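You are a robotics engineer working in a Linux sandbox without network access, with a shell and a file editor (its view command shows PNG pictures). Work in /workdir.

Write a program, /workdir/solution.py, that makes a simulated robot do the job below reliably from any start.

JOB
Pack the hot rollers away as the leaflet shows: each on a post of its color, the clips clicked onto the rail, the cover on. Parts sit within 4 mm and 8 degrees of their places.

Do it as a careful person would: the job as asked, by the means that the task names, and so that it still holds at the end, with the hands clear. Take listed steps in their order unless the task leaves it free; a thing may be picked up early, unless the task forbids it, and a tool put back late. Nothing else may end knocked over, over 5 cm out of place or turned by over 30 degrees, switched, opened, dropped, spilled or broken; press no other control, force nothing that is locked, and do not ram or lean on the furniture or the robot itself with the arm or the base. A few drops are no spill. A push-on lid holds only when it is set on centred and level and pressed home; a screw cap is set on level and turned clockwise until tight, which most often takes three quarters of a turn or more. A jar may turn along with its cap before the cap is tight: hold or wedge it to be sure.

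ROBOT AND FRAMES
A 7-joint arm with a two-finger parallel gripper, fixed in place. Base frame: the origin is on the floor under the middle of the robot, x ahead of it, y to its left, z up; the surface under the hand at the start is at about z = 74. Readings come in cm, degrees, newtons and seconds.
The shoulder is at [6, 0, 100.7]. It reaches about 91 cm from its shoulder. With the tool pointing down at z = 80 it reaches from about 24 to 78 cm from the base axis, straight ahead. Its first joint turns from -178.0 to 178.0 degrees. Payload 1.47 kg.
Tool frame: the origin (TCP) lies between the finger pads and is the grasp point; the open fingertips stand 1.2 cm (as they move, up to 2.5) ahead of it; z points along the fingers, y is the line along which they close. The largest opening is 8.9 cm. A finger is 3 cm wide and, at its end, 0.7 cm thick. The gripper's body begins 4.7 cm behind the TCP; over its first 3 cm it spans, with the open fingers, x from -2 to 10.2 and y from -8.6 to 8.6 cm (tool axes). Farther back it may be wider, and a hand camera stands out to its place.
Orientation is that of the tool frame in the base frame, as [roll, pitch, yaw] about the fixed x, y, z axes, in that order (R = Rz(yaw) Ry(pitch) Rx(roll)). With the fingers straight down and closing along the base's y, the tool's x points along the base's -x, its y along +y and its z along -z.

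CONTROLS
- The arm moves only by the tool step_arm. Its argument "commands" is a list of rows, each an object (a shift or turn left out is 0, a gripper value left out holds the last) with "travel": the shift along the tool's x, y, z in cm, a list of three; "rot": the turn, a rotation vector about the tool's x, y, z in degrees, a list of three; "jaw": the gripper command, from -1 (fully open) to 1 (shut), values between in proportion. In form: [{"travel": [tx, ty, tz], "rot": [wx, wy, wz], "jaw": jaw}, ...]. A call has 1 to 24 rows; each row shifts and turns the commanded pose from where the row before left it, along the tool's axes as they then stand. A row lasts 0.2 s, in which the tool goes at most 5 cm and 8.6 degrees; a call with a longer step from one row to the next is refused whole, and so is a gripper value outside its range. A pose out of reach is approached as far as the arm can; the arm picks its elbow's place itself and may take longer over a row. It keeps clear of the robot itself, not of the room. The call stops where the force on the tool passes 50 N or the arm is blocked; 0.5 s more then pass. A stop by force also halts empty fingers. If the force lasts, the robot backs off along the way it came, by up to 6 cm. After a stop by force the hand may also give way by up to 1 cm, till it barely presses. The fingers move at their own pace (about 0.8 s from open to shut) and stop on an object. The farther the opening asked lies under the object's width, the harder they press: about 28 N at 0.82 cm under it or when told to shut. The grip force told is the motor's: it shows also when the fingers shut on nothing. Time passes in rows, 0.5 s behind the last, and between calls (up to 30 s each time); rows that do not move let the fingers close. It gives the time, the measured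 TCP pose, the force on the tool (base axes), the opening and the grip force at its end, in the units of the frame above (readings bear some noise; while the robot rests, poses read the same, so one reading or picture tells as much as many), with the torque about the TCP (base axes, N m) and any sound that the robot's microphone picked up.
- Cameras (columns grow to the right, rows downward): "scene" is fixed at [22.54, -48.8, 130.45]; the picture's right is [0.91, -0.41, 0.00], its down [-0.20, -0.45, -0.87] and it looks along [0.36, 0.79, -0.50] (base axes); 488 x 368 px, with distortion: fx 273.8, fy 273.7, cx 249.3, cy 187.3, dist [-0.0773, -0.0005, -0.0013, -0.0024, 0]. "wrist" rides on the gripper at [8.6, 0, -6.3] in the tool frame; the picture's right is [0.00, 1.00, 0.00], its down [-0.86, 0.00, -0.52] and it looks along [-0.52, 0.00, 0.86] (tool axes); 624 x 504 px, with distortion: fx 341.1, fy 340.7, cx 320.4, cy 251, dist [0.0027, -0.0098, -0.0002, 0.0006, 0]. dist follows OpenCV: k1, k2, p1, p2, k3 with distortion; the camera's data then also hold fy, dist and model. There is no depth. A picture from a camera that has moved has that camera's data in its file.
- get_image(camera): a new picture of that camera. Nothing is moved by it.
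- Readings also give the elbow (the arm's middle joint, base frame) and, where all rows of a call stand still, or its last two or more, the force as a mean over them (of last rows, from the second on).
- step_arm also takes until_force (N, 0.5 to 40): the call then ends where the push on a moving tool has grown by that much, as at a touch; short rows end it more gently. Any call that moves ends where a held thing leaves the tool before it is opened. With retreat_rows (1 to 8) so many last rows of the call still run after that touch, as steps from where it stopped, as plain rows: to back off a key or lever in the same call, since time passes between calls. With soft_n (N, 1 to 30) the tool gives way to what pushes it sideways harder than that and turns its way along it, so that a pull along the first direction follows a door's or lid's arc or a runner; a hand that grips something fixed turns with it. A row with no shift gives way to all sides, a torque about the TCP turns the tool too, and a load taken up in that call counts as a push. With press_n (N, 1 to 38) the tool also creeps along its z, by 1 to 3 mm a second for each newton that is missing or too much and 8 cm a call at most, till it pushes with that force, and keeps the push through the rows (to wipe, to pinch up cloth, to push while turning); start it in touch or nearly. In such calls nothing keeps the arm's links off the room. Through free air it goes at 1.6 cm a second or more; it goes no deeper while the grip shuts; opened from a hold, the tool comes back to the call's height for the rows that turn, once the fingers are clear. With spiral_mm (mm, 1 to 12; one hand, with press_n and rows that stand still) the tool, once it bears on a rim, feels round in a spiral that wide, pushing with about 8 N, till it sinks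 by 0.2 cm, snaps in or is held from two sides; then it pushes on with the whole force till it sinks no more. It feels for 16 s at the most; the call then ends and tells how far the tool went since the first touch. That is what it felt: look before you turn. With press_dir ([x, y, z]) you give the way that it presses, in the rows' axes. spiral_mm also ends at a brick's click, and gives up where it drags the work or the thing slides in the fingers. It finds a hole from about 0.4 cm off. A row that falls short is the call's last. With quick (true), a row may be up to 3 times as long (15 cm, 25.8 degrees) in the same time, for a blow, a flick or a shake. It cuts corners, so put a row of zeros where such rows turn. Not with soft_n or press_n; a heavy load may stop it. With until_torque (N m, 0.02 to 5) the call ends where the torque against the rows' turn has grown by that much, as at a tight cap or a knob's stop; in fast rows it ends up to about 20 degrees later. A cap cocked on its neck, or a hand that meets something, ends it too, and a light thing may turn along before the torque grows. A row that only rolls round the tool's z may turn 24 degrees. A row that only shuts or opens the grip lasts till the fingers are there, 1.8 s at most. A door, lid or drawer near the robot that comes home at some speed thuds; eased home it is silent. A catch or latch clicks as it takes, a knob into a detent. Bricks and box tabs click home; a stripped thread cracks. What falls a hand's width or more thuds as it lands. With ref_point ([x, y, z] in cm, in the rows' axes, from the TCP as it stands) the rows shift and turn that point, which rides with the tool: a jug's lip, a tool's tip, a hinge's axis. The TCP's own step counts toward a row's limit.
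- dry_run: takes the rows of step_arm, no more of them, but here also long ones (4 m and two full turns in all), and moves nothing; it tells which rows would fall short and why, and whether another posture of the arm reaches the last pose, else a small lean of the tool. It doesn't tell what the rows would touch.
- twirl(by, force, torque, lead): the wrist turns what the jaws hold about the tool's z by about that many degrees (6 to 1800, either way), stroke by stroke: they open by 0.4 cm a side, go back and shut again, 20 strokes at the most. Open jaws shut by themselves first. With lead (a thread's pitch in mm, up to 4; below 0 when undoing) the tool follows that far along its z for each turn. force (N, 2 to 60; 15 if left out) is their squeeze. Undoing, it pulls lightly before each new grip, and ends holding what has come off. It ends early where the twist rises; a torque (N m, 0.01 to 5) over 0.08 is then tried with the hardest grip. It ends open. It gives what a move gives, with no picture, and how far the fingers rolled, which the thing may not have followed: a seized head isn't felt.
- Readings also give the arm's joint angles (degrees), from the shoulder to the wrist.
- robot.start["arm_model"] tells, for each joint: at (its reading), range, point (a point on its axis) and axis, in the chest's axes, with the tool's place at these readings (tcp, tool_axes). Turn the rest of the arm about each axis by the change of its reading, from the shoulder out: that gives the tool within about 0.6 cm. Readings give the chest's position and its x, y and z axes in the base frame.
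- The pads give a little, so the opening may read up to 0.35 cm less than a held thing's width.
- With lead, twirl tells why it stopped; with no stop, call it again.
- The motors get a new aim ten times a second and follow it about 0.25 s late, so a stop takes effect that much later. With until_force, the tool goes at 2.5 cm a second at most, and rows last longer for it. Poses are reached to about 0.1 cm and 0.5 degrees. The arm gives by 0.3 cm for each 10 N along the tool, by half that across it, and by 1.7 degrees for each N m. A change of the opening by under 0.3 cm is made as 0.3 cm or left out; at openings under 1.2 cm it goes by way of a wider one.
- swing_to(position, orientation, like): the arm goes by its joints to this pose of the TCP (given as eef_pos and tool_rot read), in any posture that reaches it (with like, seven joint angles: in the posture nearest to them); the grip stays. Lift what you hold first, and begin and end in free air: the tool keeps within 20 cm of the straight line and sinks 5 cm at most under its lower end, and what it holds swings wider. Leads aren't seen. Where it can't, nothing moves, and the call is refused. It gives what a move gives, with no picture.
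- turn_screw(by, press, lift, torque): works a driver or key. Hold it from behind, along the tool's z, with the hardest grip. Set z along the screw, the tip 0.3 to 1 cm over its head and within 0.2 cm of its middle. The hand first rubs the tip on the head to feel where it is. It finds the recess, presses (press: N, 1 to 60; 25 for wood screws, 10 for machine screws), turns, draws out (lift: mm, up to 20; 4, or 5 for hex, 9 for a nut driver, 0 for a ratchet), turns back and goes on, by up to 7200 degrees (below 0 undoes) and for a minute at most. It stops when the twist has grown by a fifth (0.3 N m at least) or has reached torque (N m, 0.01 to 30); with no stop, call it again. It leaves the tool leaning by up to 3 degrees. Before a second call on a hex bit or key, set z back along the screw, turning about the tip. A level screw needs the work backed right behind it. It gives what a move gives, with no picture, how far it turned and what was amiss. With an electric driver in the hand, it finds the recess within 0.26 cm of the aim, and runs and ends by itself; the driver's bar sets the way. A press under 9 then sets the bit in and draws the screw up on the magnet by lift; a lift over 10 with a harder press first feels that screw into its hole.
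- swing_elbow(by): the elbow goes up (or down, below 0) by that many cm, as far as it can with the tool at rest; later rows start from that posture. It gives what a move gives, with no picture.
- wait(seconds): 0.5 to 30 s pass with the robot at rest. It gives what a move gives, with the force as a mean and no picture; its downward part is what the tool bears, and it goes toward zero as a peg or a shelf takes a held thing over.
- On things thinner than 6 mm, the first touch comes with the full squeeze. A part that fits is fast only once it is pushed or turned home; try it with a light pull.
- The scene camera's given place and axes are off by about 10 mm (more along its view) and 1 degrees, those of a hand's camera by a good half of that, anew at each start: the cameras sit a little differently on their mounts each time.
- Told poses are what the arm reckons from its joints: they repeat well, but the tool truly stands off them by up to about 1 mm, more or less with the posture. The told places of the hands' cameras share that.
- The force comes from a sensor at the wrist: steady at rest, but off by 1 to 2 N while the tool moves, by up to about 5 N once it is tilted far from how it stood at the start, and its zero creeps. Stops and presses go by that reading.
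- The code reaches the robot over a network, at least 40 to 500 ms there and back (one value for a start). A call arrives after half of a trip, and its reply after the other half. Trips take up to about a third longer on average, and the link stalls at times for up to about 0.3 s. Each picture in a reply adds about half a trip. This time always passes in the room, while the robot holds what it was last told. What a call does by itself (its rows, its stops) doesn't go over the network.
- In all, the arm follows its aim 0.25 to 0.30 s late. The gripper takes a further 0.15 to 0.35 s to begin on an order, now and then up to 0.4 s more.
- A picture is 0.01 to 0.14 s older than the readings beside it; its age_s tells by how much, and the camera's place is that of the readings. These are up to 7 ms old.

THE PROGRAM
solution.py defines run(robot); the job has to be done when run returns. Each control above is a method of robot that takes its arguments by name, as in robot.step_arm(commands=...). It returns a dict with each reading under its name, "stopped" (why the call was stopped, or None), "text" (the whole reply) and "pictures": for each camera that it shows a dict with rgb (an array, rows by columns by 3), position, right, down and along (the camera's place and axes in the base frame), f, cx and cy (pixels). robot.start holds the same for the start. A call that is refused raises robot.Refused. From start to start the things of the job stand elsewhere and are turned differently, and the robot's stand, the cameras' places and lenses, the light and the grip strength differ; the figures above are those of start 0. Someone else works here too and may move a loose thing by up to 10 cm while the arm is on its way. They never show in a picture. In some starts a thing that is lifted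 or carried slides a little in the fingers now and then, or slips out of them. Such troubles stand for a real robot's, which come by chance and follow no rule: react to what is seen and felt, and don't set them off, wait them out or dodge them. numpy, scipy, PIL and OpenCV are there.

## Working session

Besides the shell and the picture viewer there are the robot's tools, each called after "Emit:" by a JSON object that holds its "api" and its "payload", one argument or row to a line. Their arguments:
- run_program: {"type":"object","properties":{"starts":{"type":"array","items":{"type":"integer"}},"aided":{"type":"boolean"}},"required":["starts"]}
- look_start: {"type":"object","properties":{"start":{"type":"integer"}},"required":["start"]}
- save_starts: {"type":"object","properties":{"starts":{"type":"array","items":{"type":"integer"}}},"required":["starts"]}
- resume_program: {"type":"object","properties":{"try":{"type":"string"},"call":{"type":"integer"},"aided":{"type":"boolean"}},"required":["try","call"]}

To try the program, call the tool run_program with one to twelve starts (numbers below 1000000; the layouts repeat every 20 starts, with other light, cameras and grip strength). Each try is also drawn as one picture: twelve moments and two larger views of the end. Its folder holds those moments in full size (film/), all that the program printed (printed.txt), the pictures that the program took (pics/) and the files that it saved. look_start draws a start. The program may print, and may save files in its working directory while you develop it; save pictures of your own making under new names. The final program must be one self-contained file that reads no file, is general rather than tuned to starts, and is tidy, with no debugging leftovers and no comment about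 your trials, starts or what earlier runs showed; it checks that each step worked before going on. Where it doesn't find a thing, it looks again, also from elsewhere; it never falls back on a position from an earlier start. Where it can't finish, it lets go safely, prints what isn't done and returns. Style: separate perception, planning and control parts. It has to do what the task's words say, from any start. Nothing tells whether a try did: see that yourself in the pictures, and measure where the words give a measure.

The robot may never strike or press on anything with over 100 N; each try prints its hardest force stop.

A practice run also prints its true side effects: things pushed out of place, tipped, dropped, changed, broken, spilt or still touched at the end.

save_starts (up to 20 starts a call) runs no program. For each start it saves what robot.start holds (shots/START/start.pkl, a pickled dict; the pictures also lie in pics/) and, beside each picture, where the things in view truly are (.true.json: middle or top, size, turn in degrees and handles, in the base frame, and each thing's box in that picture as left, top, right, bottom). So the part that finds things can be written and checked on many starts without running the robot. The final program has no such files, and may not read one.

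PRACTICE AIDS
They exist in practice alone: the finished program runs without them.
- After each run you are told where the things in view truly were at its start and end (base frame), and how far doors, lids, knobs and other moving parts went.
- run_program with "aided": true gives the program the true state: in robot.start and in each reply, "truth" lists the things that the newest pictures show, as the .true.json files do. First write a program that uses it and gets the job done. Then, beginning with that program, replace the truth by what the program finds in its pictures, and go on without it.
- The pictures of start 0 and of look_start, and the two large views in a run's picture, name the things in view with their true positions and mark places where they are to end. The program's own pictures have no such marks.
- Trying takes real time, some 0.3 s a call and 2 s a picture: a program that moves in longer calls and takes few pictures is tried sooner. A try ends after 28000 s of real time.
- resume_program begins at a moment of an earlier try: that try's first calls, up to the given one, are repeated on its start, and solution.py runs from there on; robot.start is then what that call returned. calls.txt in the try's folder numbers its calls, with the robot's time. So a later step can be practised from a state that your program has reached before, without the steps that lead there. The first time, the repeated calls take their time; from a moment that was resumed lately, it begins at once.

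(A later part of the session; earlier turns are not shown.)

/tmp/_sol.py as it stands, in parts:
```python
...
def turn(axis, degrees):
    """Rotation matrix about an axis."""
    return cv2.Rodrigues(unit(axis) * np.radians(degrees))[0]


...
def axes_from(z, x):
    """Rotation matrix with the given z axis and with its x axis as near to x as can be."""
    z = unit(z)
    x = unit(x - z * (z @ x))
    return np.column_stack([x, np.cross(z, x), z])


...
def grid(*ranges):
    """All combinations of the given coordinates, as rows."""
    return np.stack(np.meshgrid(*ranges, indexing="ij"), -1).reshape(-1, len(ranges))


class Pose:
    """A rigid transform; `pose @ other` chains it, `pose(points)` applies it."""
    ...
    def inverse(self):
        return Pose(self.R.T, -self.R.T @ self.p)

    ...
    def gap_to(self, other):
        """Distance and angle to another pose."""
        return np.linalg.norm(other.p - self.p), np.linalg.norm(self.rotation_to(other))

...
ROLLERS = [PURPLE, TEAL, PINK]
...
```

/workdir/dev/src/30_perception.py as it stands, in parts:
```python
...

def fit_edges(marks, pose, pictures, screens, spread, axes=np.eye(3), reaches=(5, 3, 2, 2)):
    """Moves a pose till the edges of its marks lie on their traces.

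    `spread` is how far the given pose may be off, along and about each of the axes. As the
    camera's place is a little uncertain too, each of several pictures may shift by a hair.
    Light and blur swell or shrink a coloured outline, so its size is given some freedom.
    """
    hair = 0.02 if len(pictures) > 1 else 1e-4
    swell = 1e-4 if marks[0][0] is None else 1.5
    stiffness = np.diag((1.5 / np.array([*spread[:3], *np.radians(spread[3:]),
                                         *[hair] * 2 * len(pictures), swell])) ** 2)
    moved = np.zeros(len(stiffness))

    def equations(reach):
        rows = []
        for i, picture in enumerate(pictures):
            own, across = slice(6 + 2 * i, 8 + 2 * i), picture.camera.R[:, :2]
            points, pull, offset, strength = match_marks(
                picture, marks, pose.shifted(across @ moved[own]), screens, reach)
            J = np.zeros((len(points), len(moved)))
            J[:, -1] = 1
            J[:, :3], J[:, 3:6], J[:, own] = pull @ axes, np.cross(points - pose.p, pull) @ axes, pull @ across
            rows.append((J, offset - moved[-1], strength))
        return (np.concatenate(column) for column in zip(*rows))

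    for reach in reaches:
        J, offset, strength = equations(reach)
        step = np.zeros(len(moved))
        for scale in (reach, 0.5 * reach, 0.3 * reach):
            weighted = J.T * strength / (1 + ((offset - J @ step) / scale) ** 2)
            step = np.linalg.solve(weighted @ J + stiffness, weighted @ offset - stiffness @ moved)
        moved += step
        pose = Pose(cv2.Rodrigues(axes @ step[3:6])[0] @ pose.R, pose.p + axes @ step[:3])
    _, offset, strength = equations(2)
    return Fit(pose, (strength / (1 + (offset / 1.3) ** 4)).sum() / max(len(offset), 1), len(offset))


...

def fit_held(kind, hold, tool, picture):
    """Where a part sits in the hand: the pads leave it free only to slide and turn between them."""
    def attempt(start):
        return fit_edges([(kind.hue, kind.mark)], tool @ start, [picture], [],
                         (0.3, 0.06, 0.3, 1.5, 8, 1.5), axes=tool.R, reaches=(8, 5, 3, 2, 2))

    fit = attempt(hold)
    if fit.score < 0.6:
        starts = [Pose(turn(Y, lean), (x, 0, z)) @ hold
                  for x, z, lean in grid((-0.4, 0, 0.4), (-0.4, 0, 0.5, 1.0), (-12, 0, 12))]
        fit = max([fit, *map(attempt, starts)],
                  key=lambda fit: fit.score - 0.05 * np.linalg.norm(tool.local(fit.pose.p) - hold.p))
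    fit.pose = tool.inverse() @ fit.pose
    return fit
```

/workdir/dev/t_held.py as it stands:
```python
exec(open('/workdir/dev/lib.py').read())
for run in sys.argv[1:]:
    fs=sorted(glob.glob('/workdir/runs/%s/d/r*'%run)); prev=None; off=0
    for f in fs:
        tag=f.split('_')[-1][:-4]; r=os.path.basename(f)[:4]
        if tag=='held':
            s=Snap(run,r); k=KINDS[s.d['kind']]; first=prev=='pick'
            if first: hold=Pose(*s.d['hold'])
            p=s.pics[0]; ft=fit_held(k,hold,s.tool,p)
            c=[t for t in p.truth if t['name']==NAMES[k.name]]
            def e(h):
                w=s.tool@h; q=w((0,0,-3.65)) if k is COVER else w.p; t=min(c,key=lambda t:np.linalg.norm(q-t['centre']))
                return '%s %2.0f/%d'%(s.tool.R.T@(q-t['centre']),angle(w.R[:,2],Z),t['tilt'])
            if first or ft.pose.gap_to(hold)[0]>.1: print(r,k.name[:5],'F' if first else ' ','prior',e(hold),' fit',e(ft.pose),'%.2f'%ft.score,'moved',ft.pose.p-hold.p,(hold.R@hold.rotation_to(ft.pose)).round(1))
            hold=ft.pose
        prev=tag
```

```bash
cd /workdir; python - <<'EOF'
p='dev/src/30_perception.py'; s=open(p).read()
s=s.replace("spread, axes=np.eye(3), reaches=(5, 3, 2, 2)):\n    \"\"\"Moves","spread, axes=np.eye(3), pivot=(0, 0, 0), reaches=(5, 3, 2, 2)):\n    \"\"\"Moves")
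s=s.replace('''along and about each of the axes. As the
    camera's place is a little uncertain too, each of several pictures may shift by a hair.
    Light and blur swell or shrink a coloured outline, so its size is given some freedom.''','''along the axes and about them at the pivot.
    As the camera's place is a little uncertain too, each of several pictures may shift by a hair.
    Light and blur swell or shrink a coloured outline, so its size is given some freedom.''')
s=s.replace('''            J[:, :3], J[:, 3:6], J[:, own] = pull @ axes, np.cross(points - pose.p, pull) @ axes, pull @ across
''','''            J[:, :3], J[:, own] = pull @ axes, pull @ across
            J[:, 3:6] = np.cross(points - pose(pivot), pull) @ axes
''')
s=s.replace('''        pose = Pose(cv2.Rodrigues(axes @ step[3:6])[0] @ pose.R, pose.p + axes @ step[:3])
''','''        R = cv2.Rodrigues(axes @ step[3:6])[0] @ pose.R
        pose = Pose(R, pose(pivot) + axes @ step[:3] - R @ pivot)
''')
a=s.index("def fit_held(")
s=s[:a]+'''def fit_held(kind, hold, tool, picture):
    """Where a part sits in the hand: the pads leave it free only to slide and turn between them.

    One view of a plain outline cannot tell all of that apart, so a part of one colour is taken
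    to slide along its height, and to sit as before unless it has clearly moved.
    """
    plain = kind.hue is not None
    axes = tool.R @ axes_from(hold.R[:, 2] * [1, 0, 1] + 1e-6 * Z, np.cross(Y, hold.R[:, 2]) + 1e-6 * X)
    pivot = (0, 0, 2.9 if kind in ROLLERS else 0)

    def attempt(start):
        fit = fit_edges([(kind.hue, kind.mark)], tool @ start, [picture], [],
                        (0.012 if plain else 0.3, 0.06, 0.3, 1, 8, 1), axes, pivot, (8, 5, 3, 2, 2))
        return replace(fit, pose=tool.inverse() @ fit.pose)

    fit = attempt(hold)
    if fit.score < 0.55:
        starts = [Pose(turn(Y, lean), (x, 0, z)) @ hold
                  for x, z, lean in grid((-0.4, 0, 0.4), (-0.4, 0, 0.5, 1.0), (-12, 0, 12))]
        best = max(map(attempt, starts), key=lambda fit: fit.score - 0.05 * hold.gap_to(fit.pose)[0])
        fit = best if best.score > fit.score + 0.12 else fit
    distance, degrees = hold.gap_to(fit.pose)
    return replace(fit, pose=hold) if plain and distance < 0.17 and degrees < 2 else fit
'''
open(p,'w').write(s)
EOF
sed 's/distance < 0.17/distance < 0.0/' -i dev/src/30_perception.py; python dev/t_held.py 010_start17 010_start2 | grep -v clip;  sed 's/distance < 0.0 /distance < 0.17 /' -i dev/src/30_perception.py
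```

```text
r006 purpl F prior [-0.    0.02  0.01]  0/0  fit [-0.02  0.02 -0.01]  0/0 0.64 moved [-0.02 -0.   -0.03] [-0.2 -0.3 -0. ]
r011 purpl F prior [-0.03 -0.07 -0.02]  0/0  fit [ 0.01 -0.12  0.03]  1/0 0.76 moved [ 0.03 -0.05  0.05] [-0.5  0.6  0. ]
r016 teal  F prior [ 0.12 -0.02 -0.1 ]  0/0  fit [ 0.16 -0.   -0.07]  1/0 0.71 moved [0.04 0.02 0.03] [-0.1  0.9 -0. ]
r022 teal  F prior [-0.15  0.07 -0.08]  0/1  fit [-0.17  0.05 -0.01]  0/1 0.71 moved [-0.01 -0.02  0.07] [-0.  -0.2 -0. ]
r027 pink  F prior [-0.08 -0.07 -0.06]  0/0  fit [-0.03 -0.12  0.01]  1/0 0.65 moved [ 0.05 -0.06  0.07] [-0.6  1.1 -0. ]
r029 pink    prior [ 0.08 -0.1  -0.01]  2/6  fit [-0.02 -0.12 -0.02]  5/6 0.70 moved [-0.1  -0.02 -0.01] [-0.3 -2.  -0. ]
r030 pink    prior [-0.01 -0.18  0.09]  2/6  fit [-0.15 -0.16  0.12]  5/6 0.65 moved [-0.13  0.02  0.03] [ 0.  -2.6  0. ]
r038 pink  F prior [-0.04  0.02 -0.04]  0/0  fit [ 0.02  0.05 -0.01]  1/0 0.72 moved [0.06 0.02 0.03] [ 0.1  1.1 -0. ]
r040 pink    prior [0.15 0.03 0.05]  3/7  fit [0.04 0.04 0.04]  5/7 0.74 moved [-0.12  0.01 -0.01] [ 0.3 -2.3 -0. ]
r053 pink  F prior [-0.04 -0.08  0.01]  0/180  fit [ 0.03 -0.01  0.03]  1/180 0.77 moved [0.07 0.07 0.01] [-0.4  0.9  0.5]
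r054 pink    prior [-0.01  0.01  0.  ]  2/179  fit [-0.07 -0.08 -0.02]  2/179 0.72 moved [-0.06 -0.09 -0.03] [ 0.7 -0.5 -0.5]
r145 cover F prior [-0.05  0.01 -0.03]  0/0  fit [-0.12 -0.06  0.18]  1/0 0.80 moved [ 0.   -0.07  0.21] [ 0.1 -1.1 -0.2]
r006 purpl F prior [ 0.03  0.07 -0.04]  0/0  fit [0.01 0.   0.09]  1/0 0.63 moved [-0.02 -0.07  0.12] [ 0.4 -0.4 -0. ]
r011 purpl F prior [ 0.16  0.02 -0.07]  0/0  fit [ 0.11  0.1  -0.05]  1/0 0.64 moved [-0.05  0.07  0.02] [-0.4 -1.1  0.1]
r024 purpl F prior [0.02 0.01 0.02]  0/1  fit [ 0.02 -0.06  0.07]  0/1 0.44 moved [-0.   -0.07  0.04] [ 0.1 -0.1 -0. ]
r031 teal  F prior [0.04 0.   0.01]  0/0  fit [ 0.09  0.05 -0.05]  1/0 0.59 moved [ 0.05  0.05 -0.06] [ 0.1  1.1 -0. ]
r032 teal    prior [ 0.12  0.   -0.09]  2/3  fit [ 0.02  0.   -0.  ]  4/3 0.58 moved [-0.1  -0.    0.09] [ 0.5 -1.9  0. ]
r042 teal  F prior [-0.01 -0.01 -0.02]  0/0  fit [-0.05 -0.06  0.05]  1/0 0.56 moved [-0.04 -0.05  0.07] [ 0.2 -0.7 -0. ]
r047 pink  F prior [ 0.05 -0.05  0.  ]  0/0  fit [ 0.04 -0.03  0.02]  0/0 0.60 moved [-0.01  0.02  0.01] [ 0.1 -0.2  0. ]
r055 pink  F prior [ 0.03 -0.02  0.  ]  0/0  fit [-0.   -0.02  0.09]  0/0 0.60 moved [-0.03 -0.    0.09] [ 0.3 -0.6  0. ]
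r063 pink  F prior [ 0.01 -0.02  0.  ]  0/0  fit [ 0.02 -0.07  0.03]  0/0 0.77 moved [ 0.01 -0.05  0.02] [0.4 0.1 0. ]
```

```bash
cd /workdir; ls; wc -l dev/src/*.py dev/dbg.py; cat dev/build.sh; cat dev/src/10_base.py dev/src/20_product.py
```

```text
__pycache__
dev
mont.py
pics
runs
shots
solution.py
start0
truth.txt
v
  199 dev/src/10_base.py
  269 dev/src/20_product.py
  487 dev/src/30_perception.py
   84 dev/src/41_kin.py
  307 dev/src/42_plan.py
   74 dev/src/50_control.py
  359 dev/src/60_job.py
   85 dev/dbg.py
 1864 total
#!/bin/bash
cd /workdir; cat dev/src/*.py "$@" > solution.py; python -m py_compile solution.py; wc -l solution.py
"""Packs a hot roller set: rollers on their posts, clips on the rail, cover on top.

Lengths are in cm, forces in newtons, angles in degrees unless a name says otherwise.
Sections: geometry, product data, perception, planning, control, and the job itself.
"""
import copy
import itertools
from dataclasses import dataclass, field, replace
from functools import lru_cache

import cv2
import numpy as np
from scipy import ndimage
from scipy.optimize import least_squares
from scipy.spatial import ConvexHull
from scipy.spatial.transform import Rotation


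# ======================================================================================
# Geometry
# ======================================================================================

X, Y, Z = np.eye(3)


def unit(v):
    v = np.asarray(v, float)
    return v / (np.linalg.norm(v, axis=-1, keepdims=True) + 1e-12)


def turn(axis, degrees):
    """Rotation matrix about an axis."""
    return cv2.Rodrigues(unit(axis) * np.radians(degrees))[0]


def angle(a, b):
    """Angle between two directions."""
    return np.degrees(np.arccos(np.clip(unit(a) @ unit(b), -1, 1)))


def align(a, b):
    """The smallest rotation that takes direction a to direction b."""
    return turn(np.cross(a, b) + 1e-9 * np.cross(a, [0.6, 0.64, 0.48]), angle(a, b))


def axes_from(z, x):
    """Rotation matrix with the given z axis and with its x axis as near to x as can be."""
    z = unit(z)
    x = unit(x - z * (z @ x))
    return np.column_stack([x, np.cross(z, x), z])


def heading(degrees):
    return np.array([np.cos(np.radians(degrees)), np.sin(np.radians(degrees)), 0.0])


def dome(count):
    """Directions spread evenly over the upper half of a sphere, from the top down."""
    height = 1 - np.arange(count) / count
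    return np.array([np.sqrt(1 - h * h) * heading(137.508 * i) + h * Z for i, h in enumerate(height)])


def grid(*ranges):
    """All combinations of the given coordinates, as rows."""
    return np.stack(np.meshgrid(*ranges, indexing="ij"), -1).reshape(-1, len(ranges))


class Pose:
    """A rigid transform; `pose @ other` chains it, `pose(points)` applies it."""

    def __init__(self, R=np.eye(3), p=(0.0, 0.0, 0.0)):
        self.R, self.p = np.asarray(R, float), np.asarray(p, float)

    def __matmul__(self, other):
        return Pose(self.R @ other.R, self.R @ other.p + self.p)

    def __call__(self, points):
        return np.asarray(points, float) @ self.R.T + self.p

    def local(self, points):
        return (np.asarray(points, float) - self.p) @ self.R

    def inverse(self):
        return Pose(self.R.T, -self.R.T @ self.p)

    def shifted(self, by):
        return Pose(self.R, self.p + by)

    def rotation_to(self, other):
        """Rotation vector, in this pose's own axes, that turns it into the other."""
        return Rotation.from_matrix(self.R.T @ other.R).as_rotvec(degrees=True)

    def gap_to(self, other):
        """Distance and angle to another pose."""
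        return np.linalg.norm(other.p - self.p), np.linalg.norm(self.rotation_to(other))

    def toward(self, other, share):
        rotation = Rotation.from_rotvec(share * self.rotation_to(other), degrees=True)
        return Pose(self.R @ rotation.as_matrix(), self.p + share * (other.p - self.p))


def box(x, y, z):
    """Corners of a box given by its three ranges."""
    return grid(x, y, z).astype(float)


def prism(x, profile):
    """Corners of a (y, z) profile drawn out along x."""
    return np.array([[end, y, z] for end in x for y, z in profile], float)


def mirrored(*pieces):
    """The pieces together with their mirror images in y."""
    return [piece * [1, side, 1] for piece in pieces for side in (1, -1)]


def drum(radius, z, centre=(0.0, 0.0), sides=32):
    """Corners of an upright prism that stands for a cylinder."""
    ring = np.array([heading(a)[:2] for a in np.arange(sides) * 360 / sides])
    return np.array([[*(radius * r + centre), height] for height in z for r in ring])


class Solid:
    """A union of convex pieces, with points sampled along its outer edges."""

    def __init__(self, pieces, spacing=0.25):
        self.pieces = pieces
        self.corners = np.vstack(pieces)
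        self.low, self.high = self.corners.min(0), self.corners.max(0)
        hulls = [ConvexHull(piece) for piece in pieces]
        planes = [np.unique(hull.equations.round(6), axis=0) for hull in hulls]
        most = max(map(len, planes))
        self.planes = np.array([np.resize(p, (most, 4)) for p in planes])
        edges = np.array([e for hull in hulls for e in self._edges(hull, spacing)])
        point, _, one, other = edges.transpose(1, 0, 2)
        outer = np.ones(len(edges), bool)
        for a, b in ((one, other), (other, one)):
            into_face = unit(a * (a * b).sum(1, keepdims=True) - b)
            outer &= self.distance(point + 0.02 * a + 0.02 * into_face) > 0
        self.edge_point, self.edge_tangent, *self.edge_faces = edges[outer].transpose(1, 0, 2)
        self.edge_sharp = (one * other).sum(1)[outer] < 0.75

    @staticmethod
    def _edges(hull, spacing):
        for i, neighbours in enumerate(hull.neighbors):
            for j in neighbours[neighbours > i]:
                one, other = hull.equations[i, :3], hull.equations[j, :3]
                if one @ other < 0.9999:
                    a, b = hull.points[np.intersect1d(hull.simplices[i], hull.simplices[j])]
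                    count = max(1, round(np.linalg.norm(b - a) / spacing))
                    for share in (np.arange(count) + 0.5) / count:
                        yield a + share * (b - a), unit(b - a), one, other

    def _heights(self, points):
        flat = self.planes.reshape(-1, 4)
        return (points @ flat[:, :3].T + flat[:, 3]).reshape(len(points), *self.planes.shape[:2])

    def distance(self, points):
        """Signed distance of points from the surface (a lower bound beyond corners)."""
        return self._heights(points).max(2).min(1)

    def blocks(self, origin, ends):
        """Whether the solid cuts each segment from the origin to one of the ends."""
        start = self._heights(origin[None])
        rise = self._heights(ends) - start
        crossing = -start / np.where(np.abs(rise) < 1e-9, 1e-9, rise)
        enter = np.where(rise <= -1e-9, crossing, 0).max(2)
        leave = np.where(rise > -1e-9, crossing, 1).min(2)
        return (np.maximum(enter, 0) < np.minimum(leave, 1)).any(1)

    def edges_seen(self, eye, inner):
        """Edge samples in view of the eye: their numbers, which of them are on the outline,
        and the direction across each that points away from the solid."""
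        one, other = (((eye - self.edge_point) * face).sum(1) > 0 for face in self.edge_faces)
        index = np.flatnonzero((one != other) | (inner & one & other & self.edge_sharp))
        point, out = self.edge_point[index], unit(sum(self.edge_faces)[index])
        across = unit(np.cross(self.edge_tangent[index], eye - point))
        across *= np.sign((across * out).sum(1, keepdims=True) + 1e-9)
        outline = (one != other)[index] & ~self.blocks(eye, 2 * (point + 0.08 * across) - eye)
        keep = (outline | inner) & ~self.blocks(eye, point + 0.02 * out)
        return index[keep], outline[keep], across[keep]

    def filling(self, spacing):
        """Points spread through the inside."""
        points = grid(*(np.linspace(a, b, 2 * max(2, round((b - a) / spacing)) + 1)[1::2]
                        for a, b in zip(self.low, self.high)))
        return points[self.distance(points) < 0]

    def skin(self, spacing):
        """Points spread over the surface, for clearance tests."""
        points = [self.corners]
        for piece in self.pieces:
            for a, b, c in piece[ConvexHull(piece).simplices]:
                n = int(np.ceil(np.linalg.norm([b - a, c - a, c - b], axis=1).max() / spacing * 2))
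                shares = grid(range(n + 1), range(n + 1)) / n
                points.append(a + shares[shares.sum(1) <= 1.001] @ [b - a, c - a])
        points = np.vstack(points)
        points = points[self.distance(points) > -0.02]
        return points[np.unique(np.floor(points / spacing + 0.5), axis=0, return_index=True)[1]]


# ======================================================================================
# Product data: the set, the bench and the hand
# ======================================================================================
# The heater's frame has its origin on the board under the heater's middle, x along the rail
# and y toward the leaflet. The bench is described in the frame in which the heater is found.

BOARD_HEIGHT = 74.9
DECK = 3.6
RAIL_Y = -5.7
POSTS = {"purple roller": [(-1.2, 4.93), (-7.4, 4.93)],
         "teal roller": [(7.4, 4.9), (7.4, -0.5)],
         "pink roller": [(2.2, -0.66), (-2.8, -0.66), (-7.8, -0.66)]}
POST_RADIUS = {"purple roller": 0.97, "teal roller": 0.75, "pink roller": 0.5}
DISC_RADIUS = {"purple roller": 2.065, "teal roller": 1.705, "pink roller": 1.38}

HEATER = Solid(
    [box((-11.6, 11.6), (-9.6, 9.6), (0, DECK - 0.1)),
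     box((-10, 10), (RAIL_Y - 0.4, RAIL_Y + 0.4), (DECK, 5.8)),
     *mirrored(box((-11.3, 11.3), (8.98, 9.3), (DECK, 4.05))),
     *(box((x - 0.17, x + 0.17), (-9.3, 9.3), (DECK, 4.05)) for x in (-11.13, 11.13)),
     *(box((x - 0.35, x + 0.35), (RAIL_Y - 0.8, RAIL_Y + 0.8), (DECK, 4.95))
       for x in np.arange(-9.8, 10, 2.8)),
     *(drum(POST_RADIUS[name] + 0.05, (DECK, 8.4), place, 10)
       for name, places in POSTS.items() for place in places)], spacing=5)
FLOOR = Solid([box((-62, 62), (-24, 48), (-8, -0.9)), box((-38.8, 38.8), (-20, 31.5), (-0.9, 0))],
              spacing=50)
BACKDROP = Solid([prism((-21.2, 21.2), [(11.7, 0), (26.8, 26.8), (31.5, 26.8), (31.5, 0)]),
                  prism((-22.4, 22.4), [(14.8, 8), (26, 28), (31.5, 28), (31.5, 8)]),
                  box((-90, -62), (-120, 70), (-70, 90)), box((-90, 90), (48, 70), (-70, 90))],
                 spacing=50)
LOW_LAYER, HIGH_LAYER = (Solid([box((-62, 62), (-24, 48), (-8, top))], spacing=50) for top in (6.2, 10.5))


@dataclass
class Grip:
    """A way to hold a part: the tool's pose in the part's frame."""
    pose: Pose
    width: float
    cost: float
    seats: bool
    square: bool = True  # the pads lie flat on it, so its width and its place between them are known


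@dataclass(eq=False)
class Kind:
    """A kind of part. In its own frame it stands as it does when packed."""
    name: str
    body: Solid            # the room it takes
    mark: Solid            # what the camera sees of it
    hue: tuple             # direction of its colour in (red - green, blue - green); None: dark
    attitudes: np.ndarray  # rotations among which its own is searched
    twins: list            # rotations that leave it as it is
    rests: tuple           # rotations in which it stands, and those in which it lies
    grips: list
    seats: list            # its places, in the heater's frame
    hover: float           # height over a seat from which it goes straight down
    retries: list          # shifts in the seat's frame to try when it does not go in
    clicks: bool = False
    skin: np.ndarray = field(init=False)
    sketches: tuple = field(init=False, default=None)

    def __post_init__(self):
        self.skin = self.body.skin(max(0.6, (self.body.high - self.body.low).max() / 18))


def finger_reach(opening):
    """How far the fingertips stand ahead of the tool's origin; they swing on a linkage."""
    return np.sqrt(5.5 ** 2 - (opening / 2 - 0.9) ** 2) - 3.0


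class Hand:
    """The gripper with its camera at a given opening, in the tool's frame."""

    PAD = 1.5  # half the width of a finger

    def __init__(self, opening):
        y, tip, pad = opening / 2, finger_reach(opening), self.PAD
        bulge = 5.5 + 0.35 * opening
        fingers = mirrored(box((-pad, pad), (y, y + 1.35), (tip - 3.9, tip)))
        links = mirrored(prism((-pad, pad), [(y, tip - 3.9), (y + 1.35, tip - 3.9), (bulge, -6.5),
                                             (y + 3.2, tip - 5.7), (bulge, -9.5), (y, -9.5)]))
        rest = [np.vstack([box((-2.5, 2.5), (-4, 4), [-4.7]), box((-3.8, 3.8), (-5, 5), (-9, -15))]),
                box((-5.8, -3.3), (-3.5, 3.5), (-12, -6.8)), drum(4.3, (-27, -15), sides=10),
                np.array([[x, side, z] for side in (-2.3, 2.3) for x, z in
                          [(10.4, -5.0), (11.3, -7.4), (6.8, -7.2), (3, -11), (3, -15)]])]
        self.front = Solid(fingers + links, spacing=5)
        parts = [(Solid(pieces, spacing=5).skin(spacing), margin) for pieces, spacing, margin in
                 ((fingers, 0.6, 0.1), (links, 1.0, 0.1), (rest, 1.6, 0.6))]
        self.points = np.vstack([points for points, _ in parts])
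        self.margins = np.concatenate([np.full(len(points), margin) for points, margin in parts])

    @staticmethod
    @lru_cache(maxsize=None)
    def _of_millimetres(millimetres):
        return Hand(millimetres / 10)

    @classmethod
    def at(cls, opening):
        return cls._of_millimetres(round(10 * min(max(opening, 0), 8.9)))


def grip_fan(side, width, leans, centre, depth, floors, seat_lean, cost=0.0, shorts=(0.0, 0.35)):
    """Grips that close along `side` and lean about it by the given angles.

    The fingertips pass `depth` beyond the height `centre`, less one of the `shorts`, and keep
    their corners off the surfaces that the part may rest on: floors = (flank's, foot's).
    """
    flank = np.cross(side, Z)
    grips = []
    for lean, lying, short in itertools.product(leans, (False, True), shorts):
        sin, cos = np.sin(np.radians(lean)), np.cos(np.radians(lean))
        out, up = -depth * abs(sin), max(centre - depth * cos, floors[1] + Hand.PAD * abs(sin))
        if lying:
            if floors[0] is None or not 25 < abs(lean) < 155:
                continue
            out = max(out, floors[0] + Hand.PAD * abs(cos))
        back = sin * flank + cos * Z
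        tip = out * np.sign(sin) * flank + up * Z
        pose = Pose(axes_from(-back, np.cross(back, side)),
                    tip + (finger_reach(width) + short) * back)
        grips.append(Grip(pose, width, cost + min(abs(lean), 45) / 30 + 0.2 * lying + 3 * short,
                          abs(lean) <= seat_lean))
    return grips


def both_ways(*angles):
    return sorted({sign * a for a in angles for sign in (1, -1)})


def ring(radius, count):
    return [radius * heading(a) for a in np.arange(count) * 360 / count]


def roller(name, radius, hue):
    flange = np.vstack([drum(radius - 0.04, (2.74, 3.1)), drum(radius + 0.02, (2.82, 3.0))])
    body = Solid([drum(radius - 0.15, (-3.05, 3.05)), flange, flange * [1, 1, -1]], spacing=0.35)
    axes = [*dome(110), *ring(1, 36)[:18]]
    return Kind(name, body, body, hue, np.array([align(Z, axis) for axis in axes]),
                [turn(X, flip) @ turn(Z, a) for flip in (0, 180) for a in range(0, 360, 15)],
                ([np.eye(3), turn(X, 180)], [turn(Y, 90), turn(Y, -90)]),
                grip_fan(Y, 2 * radius - 0.12, both_ways(0, 15, 30, 40, 50, 60, 90), 1.7, 1.1,
                         (0.25 - radius, -2.8), seat_lean=40),
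                [Pose(p=(*place, DECK + 3.1)) for place in POSTS[name]],
                hover=7.5, retries=ring(0.4, 6))


def clip():
    jaw = [prism((-0.9, 0.9), [(0.68, -1.77), (1.02, -1.77), (1.12, -0.85), (0.6, -0.85),
                               (0.46, -1.5)]),
           prism((-0.9, 0.9), [(1.12, -0.85), (1.0, 0.03), (0.5, 0.03), (0.6, -0.85)])]
    wing = prism((-0.7, 0.7), [(0.25, 0.66), (0.68, 0.66), (1.0, 1.8), (0.75, 1.8)])
    body = Solid([box((-0.9, 0.9), (-1.0, 1.0), (0.03, 0.66)), *mirrored(*jaw, wing)], spacing=0.2)
    axes = [*dome(75), *-dome(75), *ring(1, 30)]
    attitudes = [axes_from(axis, Z + 0.01 * X) @ turn(Z, a) for axis in axes for a in range(0, 180, 18)]
    leans = both_ways(0, 10, 20, 30, 35, 45, 55, 60, 75, 90, 105, 120, 135, 150, 165, 180)
    return Kind("clip", body, body, None, np.array(attitudes), [np.eye(3), turn(Z, 180)],
                ([np.eye(3)], [turn(axis, a) for axis in (X, Y) for a in (90, -90)]),
                grip_fan(Y, 2.2, leans, 0, 0.55, (-0.7, -1.55), seat_lean=20)
                + grip_fan(X, 1.8, leans, 0, 0.55, (-0.9, -1.55), seat_lean=-1, cost=0.3)
                + [grip for side, width in ((Y, 2.2), (X, 1.8)) for grip in grip_fan(
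                    side, width, both_ways(90), 0, 0.55, (None, -1.55), -1, shorts=(0.6, 0.8, 1.0))],
                [Pose(p=(x, RAIL_Y, 5.8)) for x in np.linspace(-8.4, 8.4, 7)],
                hover=6.0, retries=[*ring(0.2, 2), *ring(0.4, 4)], clicks=True)


def cover():
    """Its frame lies in the middle of the handle, the one part that is not clear."""
    half = np.array([3.4, 0.75, 1.25])
    handle = np.vstack([box(*np.outer(half - 0.3, (-1, 1))) + 0.3 * unit(d)
                        for d in grid(*[(-1, 0, 1)] * 3) if d.any()])
    shell = box((-10.8, 10.8), (-8.8, 8.8), (-8.55, -1.25))
    leans = both_ways(0, 10, 20, 30, 40, 45, 50, 55)
    return Kind("cover", Solid([shell, box(*np.outer(half, (-1, 1)))], spacing=5), Solid([handle]),
                PURPLE.hue, np.array([turn(Z, a) for a in range(0, 180, 6)]),
                [np.eye(3), turn(Z, 180)], ([np.eye(3)], []),
                grip_fan(Y, 1.5, leans, 0, 1.0, (None, -0.95), seat_lean=45)
                + grip_fan(X, 6.8, leans, 0, 1.0, (None, -0.95), seat_lean=-1, cost=1.5),
                [Pose(p=(0, 0, DECK + 8.55))], hover=8.0, retries=ring(0.35, 8))


PURPLE = roller("purple roller", 1.87, (0.42, 0.91))
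TEAL = roller("teal roller", 1.52, (-1.0, -0.05))
PINK = roller("pink roller", 1.2, (0.92, 0.39))
CLIP = clip()
COVER = cover()
ROLLERS = [PURPLE, TEAL, PINK]
LEAFLET_ORDER = [*ROLLERS, CLIP, COVER]
DISCS = [(kind, Solid([drum(DISC_RADIUS[kind.name], (DECK - 0.01, DECK), place)
                       for place in POSTS[kind.name]], spacing=0.35)) for kind in ROLLERS]
DISC_CENTRES = np.array([(*place, DECK) for kind in ROLLERS for place in POSTS[kind.name]])


@dataclass(eq=False)
class Thing:
    kind: Kind
    pose: Pose
    setbacks: int = 0


class Scene:
    """What is known of the bench: where the heater is, what is loose and what is packed."""

    def __init__(self, heater):
        self.bench = self.heater = heater
        self.loose = []
        self.packed = {}  # (kind, seat number) -> pose in the heater's frame
        self.surveyed = False

    def free_seats(self, kind):
        return [number for number in range(len(kind.seats)) if (kind, number) not in self.packed]

    def parts(self, without=None):
        """The kind and the pose of each part, packed or loose."""
        return [*((kind, self.heater @ pose) for (kind, _), pose in self.packed.items()),
                *((thing.kind, thing.pose) for thing in self.loose if thing is not without)]

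    def solids(self, without=None):
        """Every obstacle, with its pose; the floor comes first."""
        return [(FLOOR, self.bench), (BACKDROP, self.bench), (HEATER, self.heater),
                *((kind.body, pose) for kind, pose in self.parts(without))]

    def has_room_for(self, kind, pose):
        """Whether a part at this pose has something under it and cuts into nothing."""
        floor, backdrop, *others = self.solids()
        points = pose(kind.skin)
        return (all(np.linalg.norm(other.p - pose.p) > 1.4 for _, other in self.parts())
                and distance_to([floor, backdrop, *others], points).min() > -0.45
                and distance_to([floor, *others], points).min() < 0.6)

    def on_floor(self, kind, pose):
        """A measured pose, raised if it dips into the floor."""
        dip = FLOOR.distance(self.bench.local(pose(kind.skin))).min()
        return pose.shifted(max(0.0, -dip) * Z)

    def airspace(self):
        """The obstacles, and the layer over the table in which unseen things may stand."""
        return [*self.solids(), (LOW_LAYER if self.surveyed else HIGH_LAYER, self.bench)]

    def screens(self, without=None):
        """Everything that may hide a part from the camera, with its pose."""
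        return [(BACKDROP, self.bench), (HEATER, self.heater),
                *((kind.mark, pose) for kind, pose in self.parts(without))]


def distance_to(solids, points, limit=4.0):
    """Distance of each point from the nearest of the solids, up to the limit."""
    distance = np.full(len(points), float(limit))
    for solid, pose in solids:
        low, high = (bound(pose(box(*zip(solid.low, solid.high))), axis=0) for bound in (np.min, np.max))
        near = np.flatnonzero(points[:, 2] < high[2] + limit)
        near = near[((points[near] > low - limit) & (points[near] < high + limit)).all(1)]
        if len(near):
            distance[near] = np.minimum(distance[near], solid.distance(pose.local(points[near])))
    return distance


def hidden_by(solids, eye, points):
    """Whether one of the solids stands between the eye and each point."""
    hidden = np.zeros(len(points), bool)
    rays = unit(points - eye)
    for solid, pose in solids:
        middle = pose((solid.low + solid.high) / 2) - eye
        miss = np.linalg.norm(np.cross(rays, middle), axis=1)
        near = np.flatnonzero(~hidden & (miss < np.linalg.norm(solid.high - solid.low) / 2))
        if len(near):
            hidden[near] = solid.blocks(pose.local(eye), pose.local(points[near]))
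    return hidden
```

```bash
cd /workdir; cat dev/src/60_job.py
```

```text
# ======================================================================================
# The job
# ======================================================================================

class Unfinished(Exception):
    """The job cannot be finished."""


SURVEY_TARGETS = [(30, -9), (31, 10), (3, -15), (-33, 0)]
TABLE_LOW, TABLE_HIGH = np.array([-58.0, -24.0]), np.array([62.0, 30.0])


class Job:
    def __init__(self, robot):
        self.start = robot.start
        self.arm = Arm(robot)
        self.planner = Planner(Kinematics(robot.start), None)
        self.told_camera = self.arm.pose.inverse() @ Picture(robot.start["pictures"]["wrist"]).told
        self.mount = Pose()
        self.scene = None
        self.load = None

    def run(self):
        pictures = self.find_heater()
        overview = self.overview()
        self.mount, heater = refine_mount(pictures + overview, self.mount, self.scene.heater)
        self.scene.bench = self.scene.heater = heater
        self.take_stock(overview)
        for _ in range(4):
            for kind in LEAFLET_ORDER[:-1]:
                self.pack(kind)
            self.check_packed()
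            if not any(map(self.scene.free_seats, LEAFLET_ORDER[:-1])):
                return self.pack(COVER)
        raise Unfinished("parts do not stay in their places")

    def missing(self):
        counts = [(kind, len(self.scene.free_seats(kind)) if self.scene else len(kind.seats))
                  for kind in LEAFLET_ORDER]
        return ", ".join(f"{count} x {kind.name}" for kind, count in counts if count)

    # ---- moving and looking ----

    def travel(self, stop):
        route = self.planner.route(self.arm.stop, stop, self.arm.opening, self.load)
        if route is None:
            raise Mishap("no free way")
        self.follow(route)

    def follow(self, route):
        for waypoint in route:
            for hop in self.planner.hops(self.arm.stop, waypoint):
                self.arm.swing(hop)
                self.check_hold()

    def check_hold(self):
        if self.load and self.arm.opening < self.load.grip.width - 0.9:
            name, self.load = self.load.kind.name, None
            raise Mishap(f"the {name} has slipped out")

    def look(self, past_load=False):
        hand = [(Hand.at(self.arm.opening).front, self.arm.pose)]
        if past_load and self.load:
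            hand.append((self.load.kind.mark, self.arm.pose @ self.load.hold))
        return Picture(self.arm.shoot("wrist"), self.mount, hand)

    def look_around(self, target, distance, count, facings=None):
        """Pictures of a point from different sides."""
        if not self.load:
            self.arm.open_to(8.9)
        pictures = []
        for facing in facings or [None] * count:
            stops = itertools.chain.from_iterable(
                self.planner.views(target, distance + more, self.told_camera @ self.mount, pictures,
                                   self.arm.joints, self.arm.opening, self.load, facing)
                for more in (0, 6, 14, 24))
            for stop in itertools.islice(stops, 5):
                if route := self.planner.route(self.arm.stop, stop, self.arm.opening, self.load):
                    self.follow(route)
                    pictures.append(self.look(past_load=True))
                    break
        if not pictures:
            raise Mishap("no place to look from")
        return pictures

    # ---- finding things ----

    def find_heater(self):
        """Finds the heater, and with its help the true place of the hand's camera."""
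        shoulder = self.planner.kinematics.shoulder
        score, guess = max((spot_heater(Picture(shot)) for shot in self.start["pictures"].values()),
                           key=lambda found: found[0])
        aim = (guess if score > 0.7 else self.arm.pose).p - shoulder
        bearing = np.degrees(np.arctan2(aim[1], aim[0]))
        self.arm.rise(max(0.0, BOARD_HEIGHT + 34 - self.arm.pose.p[2]))
        for side in (0, 35, -35, 70, -70, 105, -105):
            self.follow([self.planner.lookout(np.clip(bearing + side, -110, 110), self.arm.joints)])
            picture = self.look()
            score, guess = spot_heater(picture)
            if score < 0.7:
                continue
            guess = fit_heater(Scene(guess), [picture], reaches=(6, 4, 3, 2)).pose
            self.scene = self.planner.scene = Scene(guess)
            facing = np.degrees(np.arctan2(guess.R[1, 0], guess.R[0, 0]))
            pictures = self.look_around(guess((0, 1, DECK)), 27, 5, [facing + a for a in (0, 70, 140, 210, 290)])
            if found := calibrate(pictures):
                self.mount, heater = found
                self.scene = self.planner.scene = Scene(heater)
                return pictures
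            self.follow(self.planner.route(self.arm.stop, self.planner.lookout(bearing, self.arm.joints),
                                           self.arm.opening, None) or [])
        raise Unfinished("the heater was not found")

    def update_heater(self, pictures):
        """Corrects the heater's pose; searches for it anew if it is not where it was."""
        fit = fit_heater(self.scene, pictures)
        if not heater_found(fit):
            guesses = [guess for score, guess in map(spot_heater, pictures) if score > 0.5]
            fits = [fit_heater(self.scene, pictures, Pose(guess.R, (*guess.p[:2], self.scene.heater.p[2])),
                               reaches=(16, 10, 6, 3, 2)) for guess in guesses]
            fit = max([fit, *fits], key=lambda fit: fit.score * (fit.count >= 40))
        if heater_found(fit):
            self.scene.heater = Pose(axes_from(Z, fit.pose.R[:, 0]), (*fit.pose.p[:2], self.scene.bench.p[2]))
        return heater_found(fit)

    def view_heater(self):
        pictures = self.look_around(self.scene.heater((0, -1.5, DECK + 2)), 25, 3)
        if not self.update_heater(pictures):
            raise Mishap("the heater is not to be seen")
        return pictures

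    def overview(self, distance=32, wide=False):
        """Pictures of the whole bench."""
        pictures = self.view_heater()
        for x, y in SURVEY_TARGETS + [(50, 0), (-20, -14)] * wide:
            pictures += self.look_around(self.scene.bench((x, y, 2)), distance, 2 + wide)
        return pictures

    def take_stock(self, pictures):
        """Lists the loose things anew."""
        self.scene.loose = []
        scan(self.scene, pictures, TABLE_LOW, TABLE_HIGH)
        self.scene.surveyed = any(thing.kind is COVER for thing in self.scene.loose)

    def inspect(self, thing):
        """Measures a thing and its neighbours from close by. None if it is not there."""
        scene, kind = self.scene, thing.kind
        pictures = self.look_around(thing.pose.p, 22, 3)
        fit = locate(kind, thing.pose, pictures, scene.screens(without=thing))
        if convincing(kind, fit):
            thing.pose = scene.on_floor(kind, fit.pose)
        else:
            scene.loose.remove(thing)
        place = scene.bench.local(thing.pose.p)[:2]
        scan(scene, pictures, np.maximum(place - 13, TABLE_LOW), np.minimum(place + 13, TABLE_HIGH))
        return pictures if thing in scene.loose else None

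    def is_seated(self, kind, seat, pictures):
        """Whether the pictures show a part in its seat."""
        scene = self.scene
        pose = scene.heater @ scene.packed[kind, seat]
        screens = [(solid, other) for solid, other in scene.screens() if np.linalg.norm(other.p - pose.p) > 0.01]
        fit = fit_edges([(kind.hue, kind.mark)], pose, pictures, screens, (0.15, 0.15, 0.15, 2, 2, 2))
        return (convincing(kind, fit) and np.linalg.norm(fit.pose.p - pose.p) < 0.3
                and attitude_gap(kind, fit.pose, pose) < 6)

    def check_packed(self, entries=None):
        """Looks at packed parts from several sides; those that are not seated count as loose again."""
        doubtful, pictures = list(entries or self.scene.packed), []
        for _ in range(2):
            pictures = self.view_heater()
            doubtful = [entry for entry in doubtful if not self.is_seated(*entry, pictures)]
            if not doubtful:
                return True
        for entry in doubtful:
            del self.scene.packed[entry]
        middle = self.scene.bench.local(self.scene.heater.p)[:2]
        scan(self.scene, pictures, middle - 16, middle + 16)
        return False

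    # ---- handling ----

    def pack(self, kind):
        """Fills all seats of a kind."""
        searches = 0
        for _ in range(5 * len(kind.seats) + 10):
            if not self.scene.free_seats(kind):
                return
            try:
                things = [thing for thing in self.scene.loose if thing.kind is kind]
                if things:
                    self.advance(min(things, key=self.hardship))
                elif searches < 3:
                    self.take_stock(self.overview(distance=(32, 27, 38)[searches], wide=searches > 0))
                    searches = searches + 1 if all(thing.kind is not kind for thing in self.scene.loose) else 0
                else:
                    raise Unfinished(f"no further {kind.name} was found")
            except Mishap as mishap:
                print(f"{kind.name}: {mishap}; looking again")
                self.let_go()
        if self.scene.free_seats(kind):
            raise Unfinished(f"too many attempts at a {kind.name}")

    def hardship(self, thing):
        """Things that stand upright, in the clear and near the hand are taken first."""
        room = distance_to(self.scene.solids(without=thing)[1:], thing.pose.p[None], 8)[0]
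        return (2 * thing.setbacks + 3 * (thing.pose.R[2, 2] < 0.9) - room / 4
                + np.linalg.norm(thing.pose.p - self.arm.pose.p) / 50)

    def advance(self, thing):
        """Brings a thing to its seat, or at least to where it can be taken better."""
        pictures = self.inspect(thing)
        if pictures is None:
            return
        thing.setbacks += 1
        if plan := self.planner.transfer(thing, self.arm.joints):
            self.pick(thing, plan[0], pictures)
            return self.put(plan[1])
        rivals = [other for other in self.scene.loose if other.kind is thing.kind]
        if min(other.setbacks for other in rivals) > 0:
            self.make_room(thing)

    def make_room(self, thing):
        """Moves the nearest neighbour that can be taken to a free spot."""
        gaps = [(np.linalg.norm(other.pose.p - thing.pose.p), other) for other in self.scene.loose
                if other is not thing]
        for gap, other in sorted(gaps, key=lambda entry: entry[0]):
            if gap < 16 and (pictures := self.inspect(other)) \
                    and (plan := self.planner.transfer(other, self.arm.joints, (STAND, LAY))):
                self.pick(other, plan[0], pictures)
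                return self.put(plan[1])
        raise Mishap("the hand cannot get at it")

    def pick(self, thing, pick, pictures):
        arm, kind = self.arm, thing.kind
        self.travel(pick.hover)
        arm.open_to(pick.opening)
        picture, screens = self.look(), self.scene.screens(without=thing)
        last_look = fit_part(kind, thing.pose, [picture], screens)
        shift = np.linalg.norm(np.diff(picture.project(np.array([thing.pose.p, last_look.pose.p])), axis=0))
        if last_look.count >= 25 and (last_look.score < 0.35 or shift > 5):
            raise Mishap("it is no longer where it was")
        fit = fit_part(kind, thing.pose, [*pictures, picture], screens, reaches=(3, 2))
        thing.pose = self.scene.on_floor(kind, fit.pose)
        grasp = thing.pose @ pick.offset
        if not arm.slide(grasp, step=0.5, force=6):
            raise Mishap("the fingers met something on the way down")
        arm.close()
        least = pick.grip.width if pick.grip.square else np.ptp(kind.mark.corners[:, 0])
        if not least - 0.45 < arm.opening < pick.grip.width + 0.45:
            width = arm.opening
            arm.open_to(pick.opening)
            raise Mishap(f"the fingers closed to {width:.1f} cm")
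        self.scene.loose.remove(thing)
        self.load = Load(kind, replace(pick.grip, width=arm.opening), pick.grip.pose.inverse())
        arm.slide(over(grasp, LIFT), step=1.5)
        self.check_hold()

    def put(self, aim):
        """Brings the load to the aim, or to the next best if that cannot be done."""
        for aim in range(aim, LAY + 1):
            shifts = [np.zeros(3)] * 2 + self.load.kind.retries if aim == SEAT else [np.zeros(3)]
            for shift in shifts:
                place = self.line_up(aim)
                if place is None:
                    break
                if aim != SEAT:
                    return self.set_down(place)
                if self.insert(place, shift):
                    return
        raise Mishap("there is no place to put it")

    def line_up(self, aim):
        """Hovers over the best place, having seen how the load sits and where the heater is."""
        arm, load = self.arm, self.load
        for _ in range(4):
            place = self.planner.place(load, aim, arm.joints)
            if place is None:
                return None
            self.travel(place.hover)
            planned = place.pose @ load.hold.inverse()
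            fit = fit_held(load.kind, load.hold, arm.pose, picture := self.look())
            if fit.score > 0.35:
                load.hold = fit.pose
            if aim == SEAT:
                before = self.scene.heater
                picture.hand.append((load.kind.mark, arm.pose @ load.hold))
                if not self.update_heater([picture]) and load.kind is not COVER:
                    self.view_heater()
                place.pose = self.scene.heater @ before.inverse() @ place.pose
            distance, degrees = planned.gap_to(place.pose @ load.hold.inverse())
            if distance < 0.35 and degrees < 4 and arm.pose.gap_to(place.hover.pose)[0] < 1:
                break
        return place

    def insert(self, place, shift):
        """Lowers the load into a seat and lets go there. False if it does not go in."""
        arm, kind = self.arm, self.load.kind
        target = (place.pose @ self.load.hold.inverse()).shifted(self.scene.heater.R @ shift)
        hover = target.shifted(kind.hover * Z)
        arm.slide(target.shifted((kind.hover - 1) * Z))
        arm.sounds = ""
        height = arm.lower(target, force=6, beyond=0.8)
        self.check_hold()
        if kind.clicks and height < 0.5:
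            for force in (12, 24, 36):
                if "snap" not in arm.sounds and "click" not in arm.sounds:
                    height = arm.lower(target, force, beyond=1.7)
            home = "snap" in arm.sounds or "click" in arm.sounds
        else:
            home = height < 0.28
        if not home:
            arm.slide(hover, step=1.0)
            self.check_hold()
            return False
        self.release()
        arm.slide(hover, step=1.0)
        self.scene.packed[kind, place.seat] = self.scene.heater.inverse() @ place.pose
        if kind is COVER or not self.is_seated(kind, place.seat, [self.look()]):
            self.check_packed([(kind, place.seat)])
        return True

    def set_down(self, place):
        arm, kind = self.arm, self.load.kind
        target = place.pose @ self.load.hold.inverse()
        arm.lower(target, force=4, beyond=0.6)
        self.check_hold()
        self.release()
        arm.slide(over(target, LIFT), step=1.0)
        self.scene.loose.append(Thing(kind, settled(kind, place.pose, self.scene.bench.p[2])))

    def release(self):
        self.load = None
        self.arm.open_to(self.arm.opening + RELEASE_PLAY)

    def let_go(self):
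        """After a mishap: puts down what is held and takes the hand up out of the way."""
        try:
            if self.load:
                self.put(STAND)
        except Mishap:
            if self.load:
                self.arm.slide(self.arm.pose.shifted(-40 * Z), step=0.3, force=4)
                self.release()
        top = self.scene.bench.p[2] + 13 if self.scene else BOARD_HEIGHT + 30
        if self.arm.pose.p[2] < top:
            self.arm.rise(min(top - self.arm.pose.p[2], LIFT + 2))


def run(robot):
    job = Job(robot)
    try:
        job.run()
        print("The rollers and clips are packed and the cover is on.")
    except (Unfinished, Mishap) as reason:
        job.let_go()
        print(f"Stopped: {reason}. Not packed: {job.missing()}.")
```

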